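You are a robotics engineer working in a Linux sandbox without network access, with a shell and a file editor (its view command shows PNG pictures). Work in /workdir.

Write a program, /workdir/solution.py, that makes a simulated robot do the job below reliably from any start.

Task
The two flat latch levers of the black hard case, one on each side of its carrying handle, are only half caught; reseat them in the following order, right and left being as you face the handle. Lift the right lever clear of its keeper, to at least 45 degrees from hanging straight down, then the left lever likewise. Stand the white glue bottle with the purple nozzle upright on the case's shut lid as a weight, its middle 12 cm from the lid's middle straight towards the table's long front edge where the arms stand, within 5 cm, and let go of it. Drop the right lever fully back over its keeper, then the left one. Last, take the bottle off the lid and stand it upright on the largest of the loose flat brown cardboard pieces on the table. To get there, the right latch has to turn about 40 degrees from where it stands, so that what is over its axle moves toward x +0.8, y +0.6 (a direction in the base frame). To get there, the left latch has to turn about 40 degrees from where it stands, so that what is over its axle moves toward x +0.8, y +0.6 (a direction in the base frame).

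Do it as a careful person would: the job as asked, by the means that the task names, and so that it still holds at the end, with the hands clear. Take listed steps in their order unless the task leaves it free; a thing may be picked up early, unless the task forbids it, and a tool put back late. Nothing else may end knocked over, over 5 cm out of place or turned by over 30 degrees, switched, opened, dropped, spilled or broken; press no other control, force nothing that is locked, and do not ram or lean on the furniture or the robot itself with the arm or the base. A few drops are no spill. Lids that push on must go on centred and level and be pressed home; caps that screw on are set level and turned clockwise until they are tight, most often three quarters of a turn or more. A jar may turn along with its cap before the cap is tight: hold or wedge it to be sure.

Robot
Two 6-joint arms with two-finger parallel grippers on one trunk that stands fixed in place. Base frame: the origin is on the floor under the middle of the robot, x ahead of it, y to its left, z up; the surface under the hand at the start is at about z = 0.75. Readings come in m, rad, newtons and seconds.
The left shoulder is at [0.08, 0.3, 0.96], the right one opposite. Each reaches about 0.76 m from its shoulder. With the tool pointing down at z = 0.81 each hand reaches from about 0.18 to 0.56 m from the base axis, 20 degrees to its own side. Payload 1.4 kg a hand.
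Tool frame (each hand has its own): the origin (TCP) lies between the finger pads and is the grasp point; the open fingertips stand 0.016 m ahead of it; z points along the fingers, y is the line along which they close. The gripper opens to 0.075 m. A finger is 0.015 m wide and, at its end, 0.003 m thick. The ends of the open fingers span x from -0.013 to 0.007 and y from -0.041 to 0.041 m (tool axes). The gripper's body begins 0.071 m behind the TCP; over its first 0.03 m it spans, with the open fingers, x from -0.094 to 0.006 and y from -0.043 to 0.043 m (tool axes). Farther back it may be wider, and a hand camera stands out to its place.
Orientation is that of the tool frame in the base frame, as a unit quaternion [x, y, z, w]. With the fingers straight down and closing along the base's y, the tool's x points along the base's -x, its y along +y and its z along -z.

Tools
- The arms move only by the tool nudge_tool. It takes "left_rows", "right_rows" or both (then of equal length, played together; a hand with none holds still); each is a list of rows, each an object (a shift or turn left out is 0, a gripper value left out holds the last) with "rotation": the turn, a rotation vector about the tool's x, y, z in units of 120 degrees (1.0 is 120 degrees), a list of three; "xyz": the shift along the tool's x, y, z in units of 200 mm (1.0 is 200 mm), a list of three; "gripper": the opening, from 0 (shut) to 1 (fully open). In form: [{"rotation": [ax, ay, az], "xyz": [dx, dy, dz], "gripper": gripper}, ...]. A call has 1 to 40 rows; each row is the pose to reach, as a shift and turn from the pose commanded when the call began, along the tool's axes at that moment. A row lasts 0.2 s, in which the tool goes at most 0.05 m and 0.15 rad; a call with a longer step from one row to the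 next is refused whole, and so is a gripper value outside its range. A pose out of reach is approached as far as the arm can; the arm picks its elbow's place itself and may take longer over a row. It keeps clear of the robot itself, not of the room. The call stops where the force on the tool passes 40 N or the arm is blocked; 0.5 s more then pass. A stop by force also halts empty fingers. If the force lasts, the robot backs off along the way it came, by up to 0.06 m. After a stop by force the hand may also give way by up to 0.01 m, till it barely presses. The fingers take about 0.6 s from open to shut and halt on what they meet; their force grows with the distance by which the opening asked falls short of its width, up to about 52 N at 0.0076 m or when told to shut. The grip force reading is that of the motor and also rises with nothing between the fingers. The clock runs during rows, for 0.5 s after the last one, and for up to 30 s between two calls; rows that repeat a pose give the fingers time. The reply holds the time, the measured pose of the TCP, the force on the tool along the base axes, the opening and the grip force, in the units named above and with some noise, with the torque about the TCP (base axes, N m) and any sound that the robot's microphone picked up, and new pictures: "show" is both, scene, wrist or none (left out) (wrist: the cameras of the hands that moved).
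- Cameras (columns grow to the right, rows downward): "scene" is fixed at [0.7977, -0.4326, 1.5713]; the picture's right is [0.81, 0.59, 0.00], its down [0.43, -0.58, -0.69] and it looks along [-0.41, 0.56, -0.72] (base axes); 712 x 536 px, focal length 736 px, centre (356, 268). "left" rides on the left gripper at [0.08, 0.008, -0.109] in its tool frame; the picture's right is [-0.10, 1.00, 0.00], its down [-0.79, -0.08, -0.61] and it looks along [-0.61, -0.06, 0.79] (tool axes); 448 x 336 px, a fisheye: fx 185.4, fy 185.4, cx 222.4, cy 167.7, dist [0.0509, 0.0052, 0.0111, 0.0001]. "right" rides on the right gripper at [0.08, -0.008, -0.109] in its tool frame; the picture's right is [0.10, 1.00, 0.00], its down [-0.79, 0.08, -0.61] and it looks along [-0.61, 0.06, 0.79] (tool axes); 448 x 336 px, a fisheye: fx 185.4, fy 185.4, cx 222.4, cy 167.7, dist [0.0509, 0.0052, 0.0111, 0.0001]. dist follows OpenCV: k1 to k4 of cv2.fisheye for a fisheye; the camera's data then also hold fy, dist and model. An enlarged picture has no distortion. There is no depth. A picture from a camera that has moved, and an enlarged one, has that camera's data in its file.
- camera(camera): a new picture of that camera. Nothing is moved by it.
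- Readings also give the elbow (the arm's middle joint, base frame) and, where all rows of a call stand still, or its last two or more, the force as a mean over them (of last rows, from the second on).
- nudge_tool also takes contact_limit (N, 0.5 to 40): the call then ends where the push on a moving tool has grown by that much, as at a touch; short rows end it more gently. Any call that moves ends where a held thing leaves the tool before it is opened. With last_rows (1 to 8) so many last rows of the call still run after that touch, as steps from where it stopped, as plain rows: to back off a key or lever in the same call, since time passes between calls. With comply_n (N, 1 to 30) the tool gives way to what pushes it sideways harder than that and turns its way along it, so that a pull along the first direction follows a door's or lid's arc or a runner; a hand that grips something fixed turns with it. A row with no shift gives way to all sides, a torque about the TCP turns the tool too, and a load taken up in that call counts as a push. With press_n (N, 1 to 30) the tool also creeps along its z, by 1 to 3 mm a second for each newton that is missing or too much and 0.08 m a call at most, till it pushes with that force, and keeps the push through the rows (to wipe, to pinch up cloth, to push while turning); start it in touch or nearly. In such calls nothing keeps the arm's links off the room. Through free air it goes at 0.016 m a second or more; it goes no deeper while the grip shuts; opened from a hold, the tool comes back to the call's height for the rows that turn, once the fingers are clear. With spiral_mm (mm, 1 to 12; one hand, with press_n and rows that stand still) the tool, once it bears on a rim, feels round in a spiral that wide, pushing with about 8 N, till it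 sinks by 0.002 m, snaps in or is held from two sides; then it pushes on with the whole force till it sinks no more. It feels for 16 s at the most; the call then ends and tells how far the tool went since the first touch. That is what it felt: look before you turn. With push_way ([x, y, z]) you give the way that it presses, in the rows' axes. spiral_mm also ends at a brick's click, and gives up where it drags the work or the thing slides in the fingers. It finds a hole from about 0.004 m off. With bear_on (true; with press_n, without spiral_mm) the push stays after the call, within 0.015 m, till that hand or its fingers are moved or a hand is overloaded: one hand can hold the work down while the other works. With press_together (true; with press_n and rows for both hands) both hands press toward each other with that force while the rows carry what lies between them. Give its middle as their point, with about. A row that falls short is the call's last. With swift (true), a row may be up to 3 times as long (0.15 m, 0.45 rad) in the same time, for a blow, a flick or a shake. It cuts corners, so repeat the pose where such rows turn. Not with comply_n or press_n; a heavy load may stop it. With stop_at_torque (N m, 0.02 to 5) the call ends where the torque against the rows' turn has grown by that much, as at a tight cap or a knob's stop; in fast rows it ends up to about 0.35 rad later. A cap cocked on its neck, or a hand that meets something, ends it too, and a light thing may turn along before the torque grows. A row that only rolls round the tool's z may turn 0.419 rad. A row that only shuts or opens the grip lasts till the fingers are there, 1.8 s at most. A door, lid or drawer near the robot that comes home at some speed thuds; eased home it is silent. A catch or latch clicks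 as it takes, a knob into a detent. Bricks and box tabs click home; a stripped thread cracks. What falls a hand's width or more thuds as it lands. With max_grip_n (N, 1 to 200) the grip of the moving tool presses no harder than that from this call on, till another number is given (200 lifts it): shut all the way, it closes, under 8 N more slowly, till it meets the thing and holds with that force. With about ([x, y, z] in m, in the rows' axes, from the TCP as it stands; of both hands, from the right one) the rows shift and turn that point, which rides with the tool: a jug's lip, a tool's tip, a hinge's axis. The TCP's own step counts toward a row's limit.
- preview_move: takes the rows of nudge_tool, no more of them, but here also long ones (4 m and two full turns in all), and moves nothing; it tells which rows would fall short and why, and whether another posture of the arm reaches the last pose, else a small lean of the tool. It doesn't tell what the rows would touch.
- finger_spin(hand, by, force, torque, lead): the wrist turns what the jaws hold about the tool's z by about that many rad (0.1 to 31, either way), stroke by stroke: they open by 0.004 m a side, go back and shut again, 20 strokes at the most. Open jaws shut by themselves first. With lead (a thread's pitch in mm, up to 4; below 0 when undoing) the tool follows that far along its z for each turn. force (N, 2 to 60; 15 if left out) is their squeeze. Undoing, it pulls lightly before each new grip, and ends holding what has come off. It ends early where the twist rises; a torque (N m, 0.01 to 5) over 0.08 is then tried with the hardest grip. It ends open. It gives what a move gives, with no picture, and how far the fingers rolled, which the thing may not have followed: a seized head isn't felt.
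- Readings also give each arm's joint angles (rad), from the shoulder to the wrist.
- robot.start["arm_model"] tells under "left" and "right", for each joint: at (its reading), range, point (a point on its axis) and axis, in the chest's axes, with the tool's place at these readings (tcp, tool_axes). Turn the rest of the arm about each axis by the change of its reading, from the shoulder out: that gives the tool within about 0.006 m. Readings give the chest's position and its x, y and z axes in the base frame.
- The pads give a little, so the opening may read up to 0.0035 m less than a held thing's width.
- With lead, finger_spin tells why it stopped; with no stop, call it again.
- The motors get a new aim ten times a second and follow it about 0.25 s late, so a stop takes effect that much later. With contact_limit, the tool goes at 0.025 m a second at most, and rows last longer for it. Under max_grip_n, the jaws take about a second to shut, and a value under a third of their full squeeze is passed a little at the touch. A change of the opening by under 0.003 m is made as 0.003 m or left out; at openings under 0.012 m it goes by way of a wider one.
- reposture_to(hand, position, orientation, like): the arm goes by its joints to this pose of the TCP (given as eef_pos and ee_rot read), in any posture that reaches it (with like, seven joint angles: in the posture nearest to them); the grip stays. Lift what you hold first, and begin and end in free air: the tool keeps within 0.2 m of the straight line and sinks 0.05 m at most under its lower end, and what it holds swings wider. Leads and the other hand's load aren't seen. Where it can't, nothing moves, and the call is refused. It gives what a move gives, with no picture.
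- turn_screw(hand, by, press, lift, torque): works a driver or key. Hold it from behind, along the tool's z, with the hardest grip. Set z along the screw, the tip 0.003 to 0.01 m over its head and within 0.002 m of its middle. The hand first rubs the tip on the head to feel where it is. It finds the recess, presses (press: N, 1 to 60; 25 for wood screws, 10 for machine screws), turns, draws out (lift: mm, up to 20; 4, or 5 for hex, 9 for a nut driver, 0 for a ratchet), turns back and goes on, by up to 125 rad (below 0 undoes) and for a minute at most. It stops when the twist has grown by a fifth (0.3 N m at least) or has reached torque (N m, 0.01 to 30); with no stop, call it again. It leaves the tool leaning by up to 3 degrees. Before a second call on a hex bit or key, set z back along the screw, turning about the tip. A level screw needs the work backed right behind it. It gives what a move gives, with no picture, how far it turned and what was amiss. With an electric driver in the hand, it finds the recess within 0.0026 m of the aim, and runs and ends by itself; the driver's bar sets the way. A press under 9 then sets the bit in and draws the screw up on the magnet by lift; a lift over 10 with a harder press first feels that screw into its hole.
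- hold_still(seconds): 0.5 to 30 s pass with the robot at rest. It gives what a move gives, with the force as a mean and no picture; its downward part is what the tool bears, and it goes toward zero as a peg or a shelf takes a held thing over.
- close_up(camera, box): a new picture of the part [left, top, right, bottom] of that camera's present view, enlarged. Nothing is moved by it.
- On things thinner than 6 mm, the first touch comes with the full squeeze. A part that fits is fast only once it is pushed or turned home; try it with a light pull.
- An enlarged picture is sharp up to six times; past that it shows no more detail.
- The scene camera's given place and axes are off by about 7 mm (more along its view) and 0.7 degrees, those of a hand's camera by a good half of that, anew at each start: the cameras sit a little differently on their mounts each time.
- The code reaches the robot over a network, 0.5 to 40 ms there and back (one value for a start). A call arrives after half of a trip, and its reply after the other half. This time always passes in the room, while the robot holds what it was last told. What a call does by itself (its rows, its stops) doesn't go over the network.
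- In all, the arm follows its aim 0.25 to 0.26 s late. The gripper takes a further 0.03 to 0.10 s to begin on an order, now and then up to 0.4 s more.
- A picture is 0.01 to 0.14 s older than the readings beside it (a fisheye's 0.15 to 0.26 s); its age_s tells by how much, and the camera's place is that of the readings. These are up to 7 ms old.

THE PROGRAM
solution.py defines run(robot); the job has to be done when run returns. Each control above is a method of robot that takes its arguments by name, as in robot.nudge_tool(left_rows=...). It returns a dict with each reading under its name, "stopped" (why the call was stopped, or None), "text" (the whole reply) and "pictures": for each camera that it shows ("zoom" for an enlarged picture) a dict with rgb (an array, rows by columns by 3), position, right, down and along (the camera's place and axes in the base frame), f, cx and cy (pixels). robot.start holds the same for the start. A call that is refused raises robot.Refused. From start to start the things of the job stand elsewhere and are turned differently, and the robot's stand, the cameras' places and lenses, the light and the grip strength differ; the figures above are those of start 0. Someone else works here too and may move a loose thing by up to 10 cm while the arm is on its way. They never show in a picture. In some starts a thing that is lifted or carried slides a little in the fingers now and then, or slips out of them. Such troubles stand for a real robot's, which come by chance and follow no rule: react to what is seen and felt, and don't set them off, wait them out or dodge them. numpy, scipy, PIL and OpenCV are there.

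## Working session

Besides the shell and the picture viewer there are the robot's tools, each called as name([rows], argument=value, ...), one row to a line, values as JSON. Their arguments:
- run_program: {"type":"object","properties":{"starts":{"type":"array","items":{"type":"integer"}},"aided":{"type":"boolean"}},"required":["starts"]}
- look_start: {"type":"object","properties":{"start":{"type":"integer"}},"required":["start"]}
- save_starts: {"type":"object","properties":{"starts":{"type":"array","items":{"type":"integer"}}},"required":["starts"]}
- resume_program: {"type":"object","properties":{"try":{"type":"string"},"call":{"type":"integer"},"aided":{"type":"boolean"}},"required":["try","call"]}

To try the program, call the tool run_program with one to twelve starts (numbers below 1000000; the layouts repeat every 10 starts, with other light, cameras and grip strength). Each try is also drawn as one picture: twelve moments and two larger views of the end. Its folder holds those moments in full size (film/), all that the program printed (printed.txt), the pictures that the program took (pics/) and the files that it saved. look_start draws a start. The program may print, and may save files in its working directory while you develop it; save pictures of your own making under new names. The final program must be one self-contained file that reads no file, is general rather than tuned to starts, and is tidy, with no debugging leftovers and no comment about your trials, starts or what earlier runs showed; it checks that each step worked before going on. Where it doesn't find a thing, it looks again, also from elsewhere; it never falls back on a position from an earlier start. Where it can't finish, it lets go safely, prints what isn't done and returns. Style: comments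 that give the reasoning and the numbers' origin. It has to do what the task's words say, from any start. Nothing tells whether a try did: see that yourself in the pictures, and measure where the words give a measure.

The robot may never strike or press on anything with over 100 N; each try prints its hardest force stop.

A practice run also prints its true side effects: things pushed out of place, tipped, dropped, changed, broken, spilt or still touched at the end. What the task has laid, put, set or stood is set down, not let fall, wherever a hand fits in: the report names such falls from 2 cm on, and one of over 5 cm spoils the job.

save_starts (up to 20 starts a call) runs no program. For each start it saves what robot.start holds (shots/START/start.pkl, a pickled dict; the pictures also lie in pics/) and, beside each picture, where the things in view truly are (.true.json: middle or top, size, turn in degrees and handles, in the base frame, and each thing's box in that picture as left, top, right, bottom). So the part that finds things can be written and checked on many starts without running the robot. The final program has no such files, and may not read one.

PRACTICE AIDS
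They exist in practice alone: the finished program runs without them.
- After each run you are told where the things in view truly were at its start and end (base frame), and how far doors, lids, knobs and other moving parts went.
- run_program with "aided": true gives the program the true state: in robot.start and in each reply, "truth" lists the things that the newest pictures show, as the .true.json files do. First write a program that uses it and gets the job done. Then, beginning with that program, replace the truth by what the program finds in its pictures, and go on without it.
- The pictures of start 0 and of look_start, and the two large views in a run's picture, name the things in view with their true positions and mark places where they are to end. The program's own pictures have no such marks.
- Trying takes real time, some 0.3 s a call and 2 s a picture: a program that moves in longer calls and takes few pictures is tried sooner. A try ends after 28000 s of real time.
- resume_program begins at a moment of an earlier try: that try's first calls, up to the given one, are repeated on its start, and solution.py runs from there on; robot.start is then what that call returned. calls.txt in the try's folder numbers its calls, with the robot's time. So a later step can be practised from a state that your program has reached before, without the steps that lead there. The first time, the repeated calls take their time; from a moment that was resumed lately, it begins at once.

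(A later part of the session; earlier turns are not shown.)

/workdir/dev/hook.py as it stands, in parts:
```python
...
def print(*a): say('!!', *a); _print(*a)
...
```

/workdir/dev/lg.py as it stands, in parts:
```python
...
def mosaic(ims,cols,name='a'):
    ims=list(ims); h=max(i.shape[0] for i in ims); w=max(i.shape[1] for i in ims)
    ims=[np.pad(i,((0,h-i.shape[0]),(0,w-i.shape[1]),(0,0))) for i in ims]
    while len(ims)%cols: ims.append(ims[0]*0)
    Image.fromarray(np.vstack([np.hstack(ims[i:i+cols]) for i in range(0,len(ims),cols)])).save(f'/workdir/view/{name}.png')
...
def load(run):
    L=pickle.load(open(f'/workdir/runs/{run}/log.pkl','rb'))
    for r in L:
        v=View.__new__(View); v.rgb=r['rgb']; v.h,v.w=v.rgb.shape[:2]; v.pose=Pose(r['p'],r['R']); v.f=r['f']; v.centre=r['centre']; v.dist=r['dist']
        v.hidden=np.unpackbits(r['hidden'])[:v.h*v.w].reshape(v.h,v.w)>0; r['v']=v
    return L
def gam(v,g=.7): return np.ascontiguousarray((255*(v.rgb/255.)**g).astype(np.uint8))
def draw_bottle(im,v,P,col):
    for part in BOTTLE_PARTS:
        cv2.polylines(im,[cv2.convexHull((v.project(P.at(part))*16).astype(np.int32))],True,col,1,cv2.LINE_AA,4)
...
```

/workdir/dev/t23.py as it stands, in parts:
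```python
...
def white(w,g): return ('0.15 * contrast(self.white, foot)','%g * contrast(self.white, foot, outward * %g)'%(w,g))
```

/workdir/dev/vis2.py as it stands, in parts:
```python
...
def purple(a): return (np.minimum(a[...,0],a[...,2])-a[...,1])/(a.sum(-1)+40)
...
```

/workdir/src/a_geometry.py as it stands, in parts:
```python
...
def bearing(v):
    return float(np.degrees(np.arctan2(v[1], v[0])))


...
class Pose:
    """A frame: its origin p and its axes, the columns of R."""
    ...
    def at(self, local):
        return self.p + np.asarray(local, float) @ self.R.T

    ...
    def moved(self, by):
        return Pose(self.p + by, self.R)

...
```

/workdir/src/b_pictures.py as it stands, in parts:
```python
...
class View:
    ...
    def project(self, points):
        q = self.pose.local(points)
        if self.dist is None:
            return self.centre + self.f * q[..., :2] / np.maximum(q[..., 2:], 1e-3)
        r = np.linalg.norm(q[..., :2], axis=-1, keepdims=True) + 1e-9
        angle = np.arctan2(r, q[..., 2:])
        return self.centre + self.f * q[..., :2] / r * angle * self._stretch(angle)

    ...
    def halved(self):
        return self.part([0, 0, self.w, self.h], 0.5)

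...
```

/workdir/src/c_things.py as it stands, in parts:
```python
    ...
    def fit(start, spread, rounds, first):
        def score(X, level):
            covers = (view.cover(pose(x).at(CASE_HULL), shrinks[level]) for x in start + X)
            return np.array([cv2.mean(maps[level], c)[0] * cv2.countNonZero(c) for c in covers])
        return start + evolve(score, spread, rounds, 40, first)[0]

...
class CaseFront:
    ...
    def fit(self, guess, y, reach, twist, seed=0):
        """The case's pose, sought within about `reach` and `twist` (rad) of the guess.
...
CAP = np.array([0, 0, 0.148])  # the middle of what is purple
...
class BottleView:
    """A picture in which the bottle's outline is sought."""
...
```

run_program(starts=[10,11,12,13,14,15], aided=true)

```text
start 10: the program ran to its end; ended at 207 s after 124 calls; force stops 0; side effects: none; picture: runs/023_start10/film.png
truly, at the start (base frame, m): right latch middle [0.686, -0.058, 0.86], turned to 19.6 degrees (shut 0.0, open 70.0); left latch middle [0.553, 0.132, 0.86], turned to 19.6 degrees (shut 0.0, open 70.0); glue bottle middle [0.47, -0.139, 0.837], turned -101.0 degrees; case lid middle [0.769, 0.142, 0.898], turned to 0.4 degrees (shut 0.0, open 112.0); cardboard sheet middle [0.305, 0.034, 0.751], turned 157.0 degrees; pencil middle [0.48, 0.34, 0.754], turned -70.0 degrees; cardboard offcut middle [0.471, 0.521, 0.751], turned -130.0 degrees; pen pot middle [0.61, 0.46, 0.799], turned -90.0 degrees; cardboard offcut middle [0.391, 0.619, 0.751], turned -65.0 degrees; carrying handle middle [0.627, 0.042, 0.793], turned to 0.0 degrees (shut 0.0, open 90.0); wooden ball middle [0.724, -0.192, 0.778], turned -90.0 degrees; eraser middle [0.515, 0.635, 0.756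], turned -105.0 degrees; mug middle [0.63, 0.62, 0.797], turned 40.0 degrees; case computer middle [0.771, 0.143, 0.806], turned -55.0 degrees; wooden ball middle [0.805, -0.407, 0.86], turned 89.0 degrees; craft stick middle [0.495, -0.7, 0.751], turned -78.0 degrees
truly, at the end (base frame, m): right latch middle [0.693, -0.054, 0.856], turned to 0.0 degrees (shut 0.0, open 70.0); left latch middle [0.559, 0.137, 0.856], turned to -0.0 degrees (shut 0.0, open 70.0); glue bottle middle [0.308, 0.033, 0.84], turned -93.0 degrees; case lid middle [0.769, 0.142, 0.898], turned to 0.2 degrees (shut 0.0, open 112.0); cardboard sheet middle [0.305, 0.034, 0.751], turned 157.0 degrees; cardboard offcut middle [0.391, 0.619, 0.751], turned -65.0 degrees; cardboard offcut middle [0.471, 0.521, 0.751], turned -130.0 degrees; pencil middle [0.48, 0.34, 0.754], turned -70.0 degrees; eraser middle [0.515, 0.635, 0.756], turned -105.0 degrees; craft stick middle [0.495, -0.7, 0.751], turned -78.0 degrees; pen pot middle [0.61, 0.46, 0.799], turned -90.0 degrees; mug middle [0.63, 0.62, 0.797], turned 40.0 degrees
truly, parts that move: right latch turns from 0 (shut) to 70 (open) degrees: 19.6 at the start, -0 to 56 on the way, 0 at the end; left latch turns from 0 (shut) to 70 (open) degrees: 19.6 at the start, -0 to 58.5 on the way, -0 at the end; case lid turns from 0 (shut) to 112 (open) degrees: 0.4 at the start, 0.1 to 0.5 on the way, 0.2 at the end; carrying handle turns from 0 (shut) to 90 (open) degrees: 0 at the start, 0 to 0 on the way, -0 at the end
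The job is done.

start 11: the program ran to its end; ended at 278 s after 179 calls; force stops 0; side effects: none; picture: runs/023_start11/film.png
truly, at the start (base frame, m): right latch middle [0.736, -0.008, 0.86], turned to 19.6 degrees (shut 0.0, open 70.0); left latch middle [0.603, 0.182, 0.86], turned to 19.6 degrees (shut 0.0, open 70.0); glue bottle middle [0.513, -0.086, 0.837], turned -48.0 degrees; case lid middle [0.819, 0.192, 0.898], turned to 0.4 degrees (shut 0.0, open 112.0); cardboard sheet middle [0.37, 0.197, 0.751], turned -70.0 degrees; pencil middle [0.53, 0.39, 0.754], turned -70.0 degrees; cardboard offcut middle [0.521, 0.571, 0.751], turned -130.0 degrees; pen pot middle [0.66, 0.51, 0.799], turned -90.0 degrees; carrying handle middle [0.677, 0.092, 0.793], turned to 0.0 degrees (shut 0.0, open 90.0); cardboard offcut middle [0.441, 0.669, 0.751], turned -65.0 degrees; craft stick middle [0.545, -0.65, 0.751], turned -78.0 degrees; wooden ball middle [0.774, -0.142, 0.778], turned -90.0 degrees; eraser middle [0.565, 0.685, 0.756], turned -105.0 degrees; case computer middle [0.821, 0.193, 0.806], turned -55.0 degrees
truly, at the end (base frame, m): right latch middle [0.741, -0.004, 0.856], turned to 0.0 degrees (shut 0.0, open 70.0); left latch middle [0.608, 0.187, 0.856], turned to 0.0 degrees (shut 0.0, open 70.0); glue bottle middle [0.383, 0.202, 0.84], turned -54.0 degrees; case lid middle [0.818, 0.191, 0.898], turned to 0.2 degrees (shut 0.0, open 112.0); cardboard sheet middle [0.37, 0.197, 0.751], turned -70.0 degrees; cardboard offcut middle [0.441, 0.669, 0.751], turned -65.0 degrees; cardboard offcut middle [0.521, 0.571, 0.751], turned -130.0 degrees; pencil middle [0.53, 0.39, 0.754], turned -70.0 degrees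; craft stick middle [0.545, -0.65, 0.751], turned -78.0 degrees
truly, parts that move: right latch turns from 0 (shut) to 70 (open) degrees: 19.6 at the start, -0 to 70 on the way, 0 at the end; left latch turns from 0 (shut) to 70 (open) degrees: 19.6 at the start, -0 to 60 on the way, 0 at the end; case lid turns from 0 (shut) to 112 (open) degrees: 0.4 at the start, 0.1 to 1.2 on the way, 0.2 at the end; carrying handle turns from 0 (shut) to 90 (open) degrees: 0 at the start, 0 to 0 on the way, -0 at the end
The job is done.

start 12: the program ran to its end; ended at 200 s after 125 calls; force stops 0; side effects: none; picture: runs/023_start12/film.png
truly, at the start (base frame, m): right latch middle [0.686, -0.058, 0.86], turned to 19.6 degrees (shut 0.0, open 70.0); left latch middle [0.553, 0.132, 0.86], turned to 19.6 degrees (shut 0.0, open 70.0); glue bottle middle [0.478, -0.051, 0.837], turned -91.0 degrees; case lid middle [0.769, 0.142, 0.898], turned to 0.4 degrees (shut 0.0, open 112.0); cardboard sheet middle [0.36, 0.166, 0.751], turned -25.0 degrees; pencil middle [0.48, 0.34, 0.754], turned -70.0 degrees; cardboard offcut middle [0.471, 0.521, 0.751], turned -130.0 degrees; pen pot middle [0.61, 0.46, 0.799], turned -90.0 degrees; cardboard offcut middle [0.391, 0.619, 0.751], turned -65.0 degrees; carrying handle middle [0.627, 0.042, 0.793], turned to 0.0 degrees (shut 0.0, open 90.0); wooden ball middle [0.724, -0.192, 0.778], turned -90.0 degrees; eraser middle [0.515, 0.635, 0.756], turned -105.0 degrees; mug middle [0.63, 0.62, 0.797], turned 40.0 degrees; case computer middle [0.771, 0.143, 0.806], turned -55.0 degrees; wooden ball middle [0.805, -0.407, 0.86], turned 89.0 degrees; craft stick middle [0.495, -0.7, 0.751], turned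 -78.0 degrees
truly, at the end (base frame, m): right latch middle [0.693, -0.054, 0.856], turned to -0.0 degrees (shut 0.0, open 70.0); left latch middle [0.559, 0.137, 0.856], turned to -0.0 degrees (shut 0.0, open 70.0); glue bottle middle [0.362, 0.171, 0.84], turned -75.0 degrees; case lid middle [0.769, 0.142, 0.898], turned to 0.2 degrees (shut 0.0, open 112.0); cardboard sheet middle [0.36, 0.166, 0.751], turned -25.0 degrees; cardboard offcut middle [0.391, 0.619, 0.751], turned -65.0 degrees; cardboard offcut middle [0.471, 0.521, 0.751], turned -130.0 degrees; pencil middle [0.48, 0.34, 0.754], turned -70.0 degrees; eraser middle [0.515, 0.635, 0.756], turned -105.0 degrees; craft stick middle [0.495, -0.7, 0.751], turned -78.0 degrees; pen pot middle [0.61, 0.46, 0.799], turned -90.0 degrees; mug middle [0.63, 0.62, 0.797], turned 40.0 degrees
truly, parts that move: right latch turns from 0 (shut) to 70 (open) degrees: 19.6 at the start, -0 to 58.5 on the way, -0 at the end; left latch turns from 0 (shut) to 70 (open) degrees: 19.6 at the start, -0 to 55 on the way, -0 at the end; case lid turns from 0 (shut) to 112 (open) degrees: 0.4 at the start, 0 to 0.5 on the way, 0.2 at the end; carrying handle turns from 0 (shut) to 90 (open) degrees: 0 at the start, 0 to 0 on the way, -0 at the end
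The job is done.

start 13: the program ran to its end; ended at 195 s after 124 calls; force stops 0; side effects: none; picture: runs/023_start13/film.png
truly, at the start (base frame, m): right latch middle [0.686, -0.058, 0.86], turned to 19.6 degrees (shut 0.0, open 70.0); left latch middle [0.553, 0.132, 0.86], turned to 19.6 degrees (shut 0.0, open 70.0); glue bottle middle [0.466, -0.081, 0.837], turned 88.0 degrees; case lid middle [0.769, 0.142, 0.898], turned to 0.4 degrees (shut 0.0, open 112.0); cardboard sheet middle [0.407, 0.131, 0.751], turned -1.0 degrees; pencil middle [0.48, 0.34, 0.754], turned -70.0 degrees; cardboard offcut middle [0.471, 0.521, 0.751], turned -130.0 degrees; pen pot middle [0.61, 0.46, 0.799], turned -90.0 degrees; cardboard offcut middle [0.391, 0.619, 0.751], turned -65.0 degrees; carrying handle middle [0.627, 0.042, 0.793], turned to 0.0 degrees (shut 0.0, open 90.0); wooden ball middle [0.724, -0.192, 0.778], turned -90.0 degrees; eraser middle [0.515, 0.635, 0.756], turned -105.0 degrees; mug middle [0.63, 0.62, 0.797], turned 40.0 degrees; case computer middle [0.771, 0.143, 0.806], turned -55.0 degrees; wooden ball middle [0.805, -0.407, 0.86], turned 89.0 degrees; craft stick middle [0.495, -0.7, 0.751], turned -78.0 degrees
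truly, at the end (base frame, m): right latch middle [0.693, -0.054, 0.856], turned to -0.0 degrees (shut 0.0, open 70.0); left latch middle [0.559, 0.137, 0.856], turned to -0.0 degrees (shut 0.0, open 70.0); glue bottle middle [0.408, 0.136, 0.84], turned 118.0 degrees; case lid middle [0.769, 0.142, 0.898], turned to 0.2 degrees (shut 0.0, open 112.0); cardboard sheet middle [0.407, 0.131, 0.751], turned -1.0 degrees; cardboard offcut middle [0.391, 0.619, 0.751], turned -65.0 degrees; cardboard offcut middle [0.471, 0.521, 0.751], turned -130.0 degrees; pencil middle [0.48, 0.34, 0.754], turned -70.0 degrees; eraser middle [0.515, 0.635, 0.756], turned -105.0 degrees; craft stick middle [0.495, -0.7, 0.751], turned -78.0 degrees; pen pot middle [0.61, 0.46, 0.799], turned -90.0 degrees; mug middle [0.63, 0.62, 0.797], turned 40.0 degrees
truly, parts that move: right latch turns from 0 (shut) to 70 (open) degrees: 19.6 at the start, -0 to 55 on the way, -0 at the end; left latch turns from 0 (shut) to 70 (open) degrees: 19.6 at the start, -0 to 63.2 on the way, -0 at the end; case lid turns from 0 (shut) to 112 (open) degrees: 0.4 at the start, 0.1 to 0.5 on the way, 0.2 at the end; carrying handle turns from 0 (shut) to 90 (open) degrees: 0 at the start, 0 to 0 on the way, -0 at the end
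The job is done.

start 14: the program ran to its end; ended at 205 s after 128 calls; force stops 0; side effects: none; picture: runs/023_start14/film.png
truly, at the start (base frame, m): right latch middle [0.686, -0.058, 0.86], turned to 19.6 degrees (shut 0.0, open 70.0); left latch middle [0.553, 0.132, 0.86], turned to 19.6 degrees (shut 0.0, open 70.0); glue bottle middle [0.47, -0.12, 0.837], turned -90.0 degrees; case lid middle [0.769, 0.142, 0.898], turned to 0.4 degrees (shut 0.0, open 112.0); cardboard sheet middle [0.377, 0.081, 0.751], turned -127.0 degrees; pencil middle [0.48, 0.34, 0.754], turned -70.0 degrees; cardboard offcut middle [0.471, 0.521, 0.751], turned -130.0 degrees; pen pot middle [0.61, 0.46, 0.799], turned -90.0 degrees; cardboard offcut middle [0.391, 0.619, 0.751], turned -65.0 degrees; carrying handle middle [0.627, 0.042, 0.793], turned to 0.0 degrees (shut 0.0, open 90.0); wooden ball middle [0.724, -0.192, 0.778], turned -90.0 degrees; eraser middle [0.515, 0.635, 0.756], turned -105.0 degrees; mug middle [0.63, 0.62, 0.797], turned 40.0 degrees; case computer middle [0.771, 0.143, 0.806], turned -55.0 degrees; wooden ball middle [0.805, -0.407, 0.86], turned 89.0 degrees; craft stick middle [0.495, -0.7, 0.751], turned -78.0 degrees
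truly, at the end (base frame, m): right latch middle [0.693, -0.054, 0.856], turned to -0.0 degrees (shut 0.0, open 70.0); left latch middle [0.559, 0.137, 0.856], turned to -0.0 degrees (shut 0.0, open 70.0); glue bottle middle [0.378, 0.08, 0.84], turned -68.0 degrees; case lid middle [0.769, 0.142, 0.898], turned to 0.2 degrees (shut 0.0, open 112.0); cardboard sheet middle [0.377, 0.081, 0.751], turned -127.0 degrees; cardboard offcut middle [0.391, 0.619, 0.751], turned -65.0 degrees; cardboard offcut middle [0.471, 0.521, 0.751], turned -130.0 degrees; pencil middle [0.48, 0.34, 0.754], turned -70.0 degrees; eraser middle [0.515, 0.635, 0.756], turned -105.0 degrees; craft stick middle [0.495, -0.7, 0.751], turned -78.0 degrees; pen pot middle [0.61, 0.46, 0.799], turned -90.0 degrees
truly, parts that move: right latch turns from 0 (shut) to 70 (open) degrees: 19.6 at the start, -0 to 58 on the way, -0 at the end; left latch turns from 0 (shut) to 70 (open) degrees: 19.6 at the start, -0 to 54.8 on the way, -0 at the end; case lid turns from 0 (shut) to 112 (open) degrees: 0.4 at the start, 0 to 0.5 on the way, 0.2 at the end; carrying handle turns from 0 (shut) to 90 (open) degrees: 0 at the start, 0 to 0 on the way, -0 at the end
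The job is done.

start 15: the program ran to its end; ended at 191 s after 124 calls; force stops 0; side effects: none; picture: runs/023_start15/film.png
truly, at the start (base frame, m): right latch middle [0.686, -0.108, 0.86], turned to 19.6 degrees (shut 0.0, open 70.0); left latch middle [0.553, 0.082, 0.86], turned to 19.6 degrees (shut 0.0, open 70.0); glue bottle middle [0.463, -0.164, 0.837], turned -168.0 degrees; case lid middle [0.769, 0.092, 0.898], turned to 0.4 degrees (shut 0.0, open 112.0); cardboard sheet middle [0.321, -0.047, 0.751], turned -54.0 degrees; pencil middle [0.48, 0.29, 0.754], turned -70.0 degrees; cardboard offcut middle [0.471, 0.471, 0.751], turned -130.0 degrees; pen pot middle [0.61, 0.41, 0.799], turned -90.0 degrees; cardboard offcut middle [0.391, 0.569, 0.751], turned -65.0 degrees; eraser middle [0.515, 0.585, 0.756], turned -105.0 degrees; wooden ball middle [0.724, -0.242, 0.778], turned -90.0 degrees; mug middle [0.63, 0.57, 0.797], turned 40.0 degrees; carrying handle middle [0.627, -0.008, 0.793], turned to 0.0 degrees (shut 0.0, open 90.0); wooden ball middle [0.805, -0.457, 0.86], turned 89.0 degrees; case computer middle [0.771, 0.093, 0.806], turned -55.0 degrees
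truly, at the end (base frame, m): right latch middle [0.693, -0.104, 0.856], turned to 0.0 degrees (shut 0.0, open 70.0); left latch middle [0.559, 0.087, 0.856], turned to 0.0 degrees (shut 0.0, open 70.0); glue bottle middle [0.321, -0.047, 0.84], turned 106.0 degrees; case lid middle [0.769, 0.092, 0.898], turned to 0.2 degrees (shut 0.0, open 112.0); cardboard sheet middle [0.321, -0.047, 0.751], turned -54.0 degrees; cardboard offcut middle [0.391, 0.569, 0.751], turned -65.0 degrees; cardboard offcut middle [0.471, 0.471, 0.751], turned -130.0 degrees; eraser middle [0.515, 0.585, 0.756], turned -105.0 degrees; pencil middle [0.48, 0.29, 0.754], turned -70.0 degrees; pen pot middle [0.61, 0.41, 0.799], turned -90.0 degrees; craft stick middle [0.495, -0.75, 0.751], turned -78.0 degrees
truly, parts that move: right latch turns from 0 (shut) to 70 (open) degrees: 19.6 at the start, -0 to 57.5 on the way, 0 at the end; left latch turns from 0 (shut) to 70 (open) degrees: 19.6 at the start, -0 to 54.3 on the way, 0 at the end; case lid turns from 0 (shut) to 112 (open) degrees: 0.4 at the start, 0.1 to 0.5 on the way, 0.2 at the end; carrying handle turns from 0 (shut) to 90 (open) degrees: 0 at the start, 0 to 0 on the way, -0 at the end
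The job is done.
```

```bash
cd /workdir; python3 dev/sm.py 023
```

```text
023_start10 LLtlpSStlp front min 0.65 bottle .82,.94,.90 hover 0.89,0.96,0.89 lev 22,24,22,56,22,22,56,54,8,56,6
    up [55.9, 58.5] lid miss 5 mm max tilt 3 end [0.0, -0.0, 0.2] sheet miss 3 mm sheets 1
023_start11 LCtlpLtlpSStlp front min 0.62 bottle .81,.80,.81,.79,.92,.92 hover 0.88,0.69,0.69,0.66,0.61,0.60,0.55,0.54,0.91 lev 24,22,20,18,52,70,24,20,58,70,0,56,8
    up [69.9, 60.0] lid miss 5 mm max tilt 2 end [0.0, 0.0, 0.2] sheet miss 14 mm sheets 1
023_start12 LLtlpSStlp front min 0.66 bottle .80,.91 hover 0.83,0.88,0.95,0.87 lev 24,26,22,58,24,22,54,60,8,54,8
    up [58.5, 55.0] lid miss 4 mm max tilt 2 end [-0.0, -0.0, 0.2] sheet miss 5 mm sheets 1
023_start13 LLtlpSStlp front min 0.65 bottle .79,.98,.92 hover 0.84,0.88,0.89 lev 24,24,22,54,24,24,62,54,10,60,10
    up [54.9, 63.2] lid miss 8 mm max tilt 2 end [-0.0, -0.0, 0.2] sheet miss 5 mm sheets 1
023_start14 LLtlpSStlp front min 0.65 bottle .85,.98,.96 hover 0.90,0.99,0.74,0.72,0.71,0.45,0.63,0.30,0.30 lev 24,24,22,60,22,22,54,56,10,52,10
    up [57.9, 54.8] lid miss 5 mm max tilt 3 end [-0.0, -0.0, 0.2] sheet miss 1 mm sheets 1
023_start15 LLtlpSStlp front min 0.66 bottle .85,.84,.94,.91 hover 0.98,0.29,0.28,0.25,0.22,0.22,0.32,0.24 lev 24,24,22,60,22,22,54,60,10,52,8
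    up [57.4, 54.2] lid miss 9 mm max tilt 3 end [0.0, 0.0, 0.2] sheet miss 0 mm sheets 1
```

View /workdir/runs/023_start11/film.png

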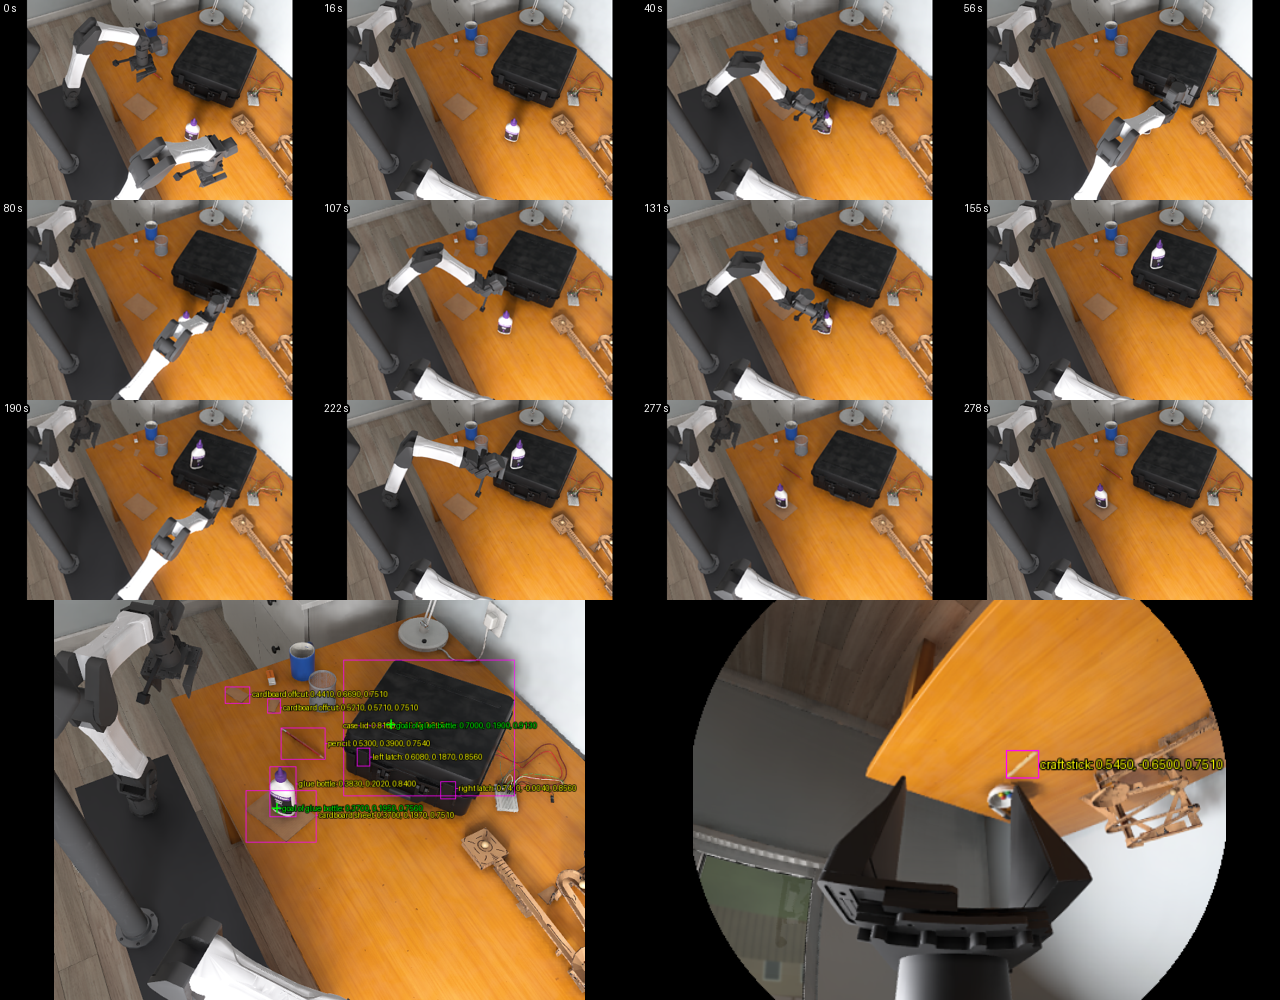

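```bash
cd /workdir; for s in 11 14 15; do echo == $s; grep -n "\] bottle" runs/023_start$s/trace.txt | tail -12 | cut -c1-120; done
```

```text
== 11
162:   [29] bottle 0.69 [-6.8 -2.3 -9. ] lean [0.9 0.2]
163:   [29] bottle 0.69 [  2.1  -1.6 -13.2] lean [1.9 1. ]
164:   [29] bottle 0.66 [-15.2  -3.2  -6.2] lean [-0.5 -2.1]
165:   [29] bottle 0.61 [  8.5  -7.4 -11.5] lean [7.2 2.4]
166:   [29] bottle 0.60 [-19.9   2.9 -13.7] lean [-8.9  0.3]
167:   [29] bottle 0.55 [ 11.  -15.1  -7.8] lean [20.9 -1.6]
168:   [29] bottle 0.54 [-29.    3.8 -14.8] lean [-12.9  -1.2]
263:   [44] bottle 0.92 [1.8 4.6 7.5] lean [-0. -0.]
265:   [44] bottle 0.92 [-0.3  0.3 -0.3] lean [-0.  -0.1]
268:   [45] bottle 0.91 [ 1.8  1.4 -0.2] lean [-0.  -0.1]
270:   [45] bottle 0.92 [ 0.3 -0.2 -0.2] lean [0.  0.1]
281:   [47] bottle 0.91 [10.2  1.9  2.1] lean [ 1.5 -2.2]
== 14
102:   [21] bottle 0.99 [-10.3  -4.7   3.5] lean [ 2.2 -3.3]
177:   [36] bottle 0.97 [-2.   5.8 10.3] lean [-0.3 -1.8]
179:   [36] bottle 0.98 [ 0.5  0.1 -0. ] lean [-0.3 -1.6]
182:   [37] bottle 0.96 [ 0.8  1.  -1.7] lean [-0.  -0.1]
184:   [37] bottle 0.96 [-0.1 -0.2 -0.2] lean [-0. -0.]
195:   [39] bottle 0.74 [-0.5  5.9 -5. ] lean [ 2.6 -0.7]
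196:   [39] bottle 0.72 [ 8.4 -3.2  2.2] lean [ 4.5 -1.5]
197:   [39] bottle 0.71 [-6.1 14.2 -8.9] lean [0.8 0.2]
198:   [39] bottle 0.45 [ 4.8 -7.8  4.8] lean [ 8.5 -4.6]
199:   [39] bottle 0.63 [-20.   27.7 -23.1] lean [-2.6  2. ]
200:   [39] bottle 0.30 [17.9 35.9 14.9] lean [  5.5 -26.8]
201:   [39] bottle 0.30 [ -3.6 -18.8 -12. ] lean [-5.7 22.3]
== 15
95:   [20] bottle 0.98 [-3.7 -9.8  0.9] lean [ 3.7 -1.1]
172:   [35] bottle 0.93 [-4.   2.9 -4. ] lean [0.2 0.5]
174:   [35] bottle 0.94 [-0.3 -0.1 -0.1] lean [0.4 0.9]
177:   [36] bottle 0.91 [0.4 0.1 0.7] lean [-0.1 -0.2]
179:   [36] bottle 0.91 [0.3 0.3 0.1] lean [-0.1 -0.3]
189:   [38] bottle 0.29 [-10.3   9.1  -2.8] lean [ 4.5 -2.5]
190:   [38] bottle 0.28 [-8.2  1.8 -2.4] lean [ 4.9 -2.8]
191:   [38] bottle 0.25 [-12.4  17.   -3.6] lean [ 3.  -1.9]
192:   [38] bottle 0.22 [  0.1 -10.4   2.4] lean [ 5.9 -3.1]
193:   [38] bottle 0.22 [-17.1  25.9  -9.2] lean [ 2.2 -0.5]
194:   [38] bottle 0.32 [-9.1 45.8 18.9] lean [  9.9 -30.5]
195:   [38] bottle 0.24 [-26.3 -30.8   6. ] lean [ 3.5 27.8]
```

```bash
cd /workdir; cat > dev/t33.py <<'E'
from lg import *
ims=[]
for run,i in (('023_start11',29),('023_start14',39),('023_start15',38)):
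    r=load(run)[i]; v=r['v'].halved(); im=gam(v)
    ims.append(im.copy())
    draw_bottle(im,v,Pose(*r['bottles'][0][0]),(0,80,255)); b=max(r['bottles'],key=lambda b:b[2]); draw_bottle(im,v,Pose(*b[1]),(0,255,0))
    ims.append(im)
mosaic(ims[0::2]+ims[1::2],3)
E
cd dev; python3 t33.py
```

```text
(no output)
```

View /workdir/view/a.png

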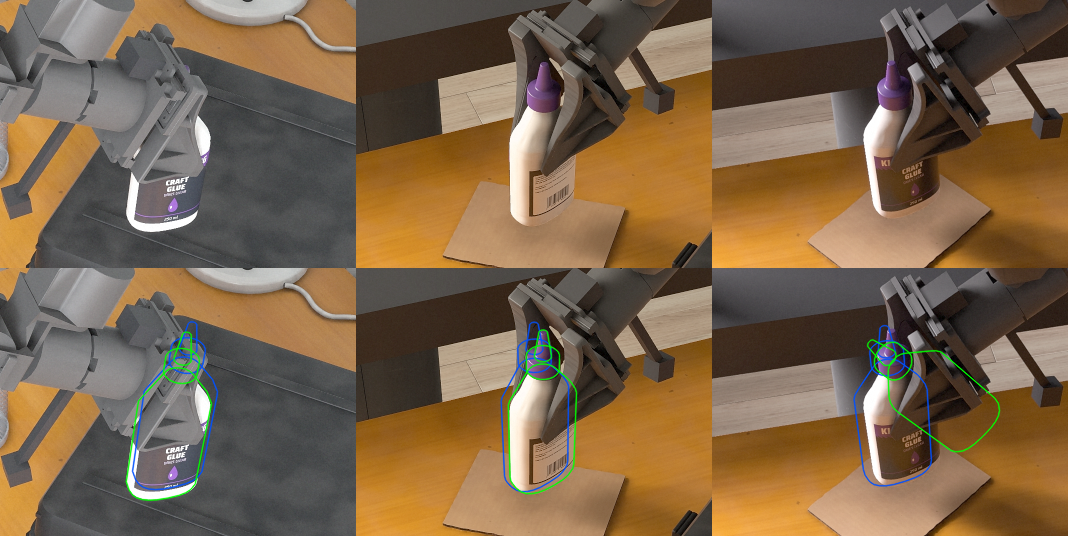

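```bash
cd /workdir; cat > dev/t34.py <<'E'
from lg import *
ims=[]
for run,i in (('023_start14',39),('023_start15',38)):
    r=load(run)[i]; v=r['v']; v.hidden[:]=False; v=v.halved(); B=BottleView(v)
    g=Pose(*r['bottles'][0][0])
    ims+=[gam(v), np.dstack([np.clip(B.purple[2]*255,0,255).astype(np.uint8)]*3), np.dstack([np.clip((B.white[2]-np.median(B.white[2]))*80+128,0,255).astype(np.uint8)]*3)]
    px=v.project(g.at(CAP)).astype(int); print(v.rgb[px[1]-3:px[1]+3,px[0]:px[0]+6].reshape(-1,3).mean(0), r['truth']['glue bottle'], g.at([0,0,.0875]), bearing(g.R[:,0]))
    for k in range(3):
        q,p=B.fit(g.moved(np.random.normal(size=3)*.002),.01,.06,.03); print(q,(p.p-g.p)*1e3)
    im=gam(v); draw_bottle(im,v,p,(0,255,0)); ims.append(im)
mosaic(ims,4)
E
cd dev; python3 t34.py
```

```text
[87.7 50.2 99.8] {'name': 'glue bottle', 'centre': [0.379, 0.088, 0.87], 'size': [0.066, 0.042, 0.175], 'yaw': -68.0, 'tilt': 3, 'foot_top_z': [0.781, 0.959]} [0.4 0.1 0.9] -69.85527744726329
0.7323521664289663 [-0.6  6.2 -4.8]
0.7335185336386756 [ 1.4  5.7 -2.7]
0.730759846822906 [-1.4  6.5 -5.7]
[91.9 49.2 98.9] {'name': 'glue bottle', 'centre': [0.316, -0.04, 0.868], 'size': [0.066, 0.042, 0.175], 'yaw': 107.0, 'tilt': 2, 'foot_top_z': [0.779, 0.956]} [ 0.3 -0.   0.9] -80.01444137791484
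0.28619519344885225 [-11.8   9.3  -4.7]
0.28587161149879514 [-14.6   9.8  -7.8]
0.2860615503432067 [-12.6   9.8  -5.4]
```

View /workdir/view/a.png

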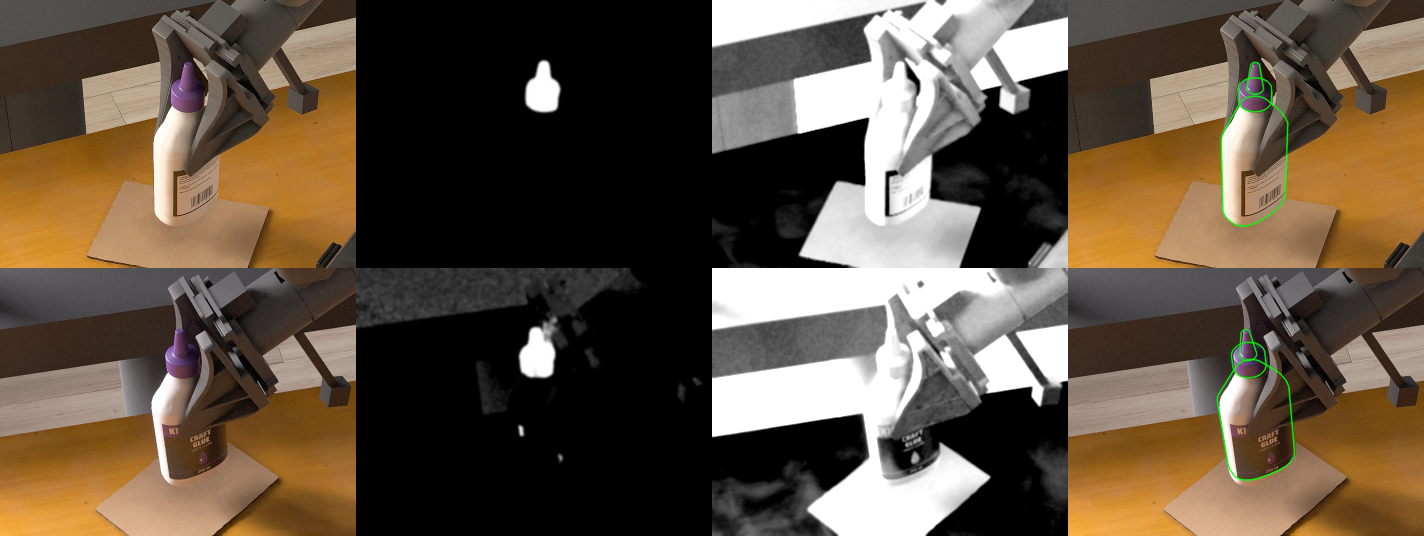

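```bash
cd /workdir; for s in 10 11 12 13 14 15; do echo == $s; awk '/best_of/{printf "%s:%s ", $1, $3} /^>> (shut_lever right|put_bottle)/{printf "| "} END{print ""}' runs/023_start$s/trace.txt; done; cat dev/t28.py; cat dev/sc.py
```

```text
== 10
[2]:1.06 [3]:1.07 [17]:0.89 [19]:0.82 | [22]:0.18 [22]:1.06 [23]:1.01 | [36]:0.94 [37]:0.90 | [40]:0.95 [41]:0.99 
== 11
[2]:0.99 [3]:1.07 [7]:0.81 [8]:0.80 | [11]:0.98 [12]:1.06 [26]:0.81 [27]:0.79 | [30]:0.90 [31]:0.98 | [44]:0.91 [45]:0.92 | [48]:1.02 [49]:1.05 
== 12
[2]:1.05 [3]:1.06 [17]:0.83 [19]:0.81 | [22]:0.22 [22]:0.99 [23]:1.01 | [36]:0.95 [38]:0.91 | [41]:0.97 [42]:1.02 
== 13
[2]:0.93 [3]:0.96 [17]:0.83 [19]:0.80 | [22]:0.85 [23]:0.92 | [36]:0.97 [37]:0.93 | [40]:0.94 [41]:0.92 
== 14
[2]:1.08 [3]:1.09 [6]:0.50 [6]:0.53 [17]:0.88 [19]:0.85 | [22]:1.06 [23]:1.04 | [36]:0.97 [37]:0.96 | [40]:0.94 [41]:1.01 
== 15
[2]:0.96 [3]:1.02 [17]:0.85 [18]:0.84 | [21]:0.94 [22]:1.00 | [35]:0.94 [36]:0.91 | [39]:0.73 [39]:0.57 [40]:0.86 
from t21 import *
from sc import st,tr
class Rb: pass
def shot(n):
    rb=Rb(); rb.start=st(n); J=Job(rb); T=tr(n); v=View(rb.start['pictures']['scene']); c=np.array(T['glue bottle']['centre']); out=[]
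    for px in purple_spots(v):
        G=resting_poses(v,px,TABLE); box=v.box(G[0].at(CAP),.19); B=BottleView(v.part(box,460/(box[2]-box[0])))
        q,P=B.best_of(G[:12]); q2,P2=B.best_of(G[12:])
        out.append((round(q,2),round(q2,2),round(norm(P.at([0,0,.0875])-c)*1e3)))
    return out
def logs(run):
    L=load(run); out=[]; prev=None
    for i,r in enumerate(L):
        if r['side']!='scene': continue
        v=r['v']
        if r.get('bottles'):
            v.hidden[:]=False; q,P=BottleView(v.halved()).fit(Pose(*r['bottles'][0][0]),.01,.06,.03); old=r['bottles'][0]
            out.append(('held',round(q,2),round(old[2],2),round(norm(P.p-old[1][0])*1e3)))
        elif v.f>900:
            b=r['truth'].get('glue bottle'); px=purple_spots(v)
            if b and b['tilt']<5 and px:
                c=np.array(b['centre']); cap=v.on_level(min(px,key=lambda p:norm(p-v.project(c+UP*.06))),c[2]+.0605); q,P=BottleView(v.halved()).best_of(standing_under(cap))
                out.append(('close',round(q,2),round((bearing(P.R[:,0])-b['yaw']+90)%180-90)))
    return out
if __name__=='__main__':
    with Pool(2) as p:
        for n,o in zip(range(0,60,3),p.map(shot,range(0,60,3))): print(n,o)
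        runs=[d.split('/')[-1] for d in sorted(glob.glob('../runs/01[79]*'))]
        for run,o in zip(runs,p.map(logs,runs)): print(run,[tuple(float(x) if not isinstance(x,str) else x[0] for x in t) for t in o])
import pickle,sys,json; from show import *
def st(n): return pickle.load(open(f'../shots/{n}/start.pkl','rb'))
if __name__=='__main__':
    ims=[label(st(n)['pictures']['scene']['rgb'].copy(),str(n)) for n in eval(sys.argv[1])]
    mosaic(ims,3)
def tr(n):
    T={}
    for c in ('scene','left','right'):
        for t in json.load(open(f'../shots/{n}/pics/000_{c}.true.json'))['things']: T.setdefault(t['name'],t)
    return T
```

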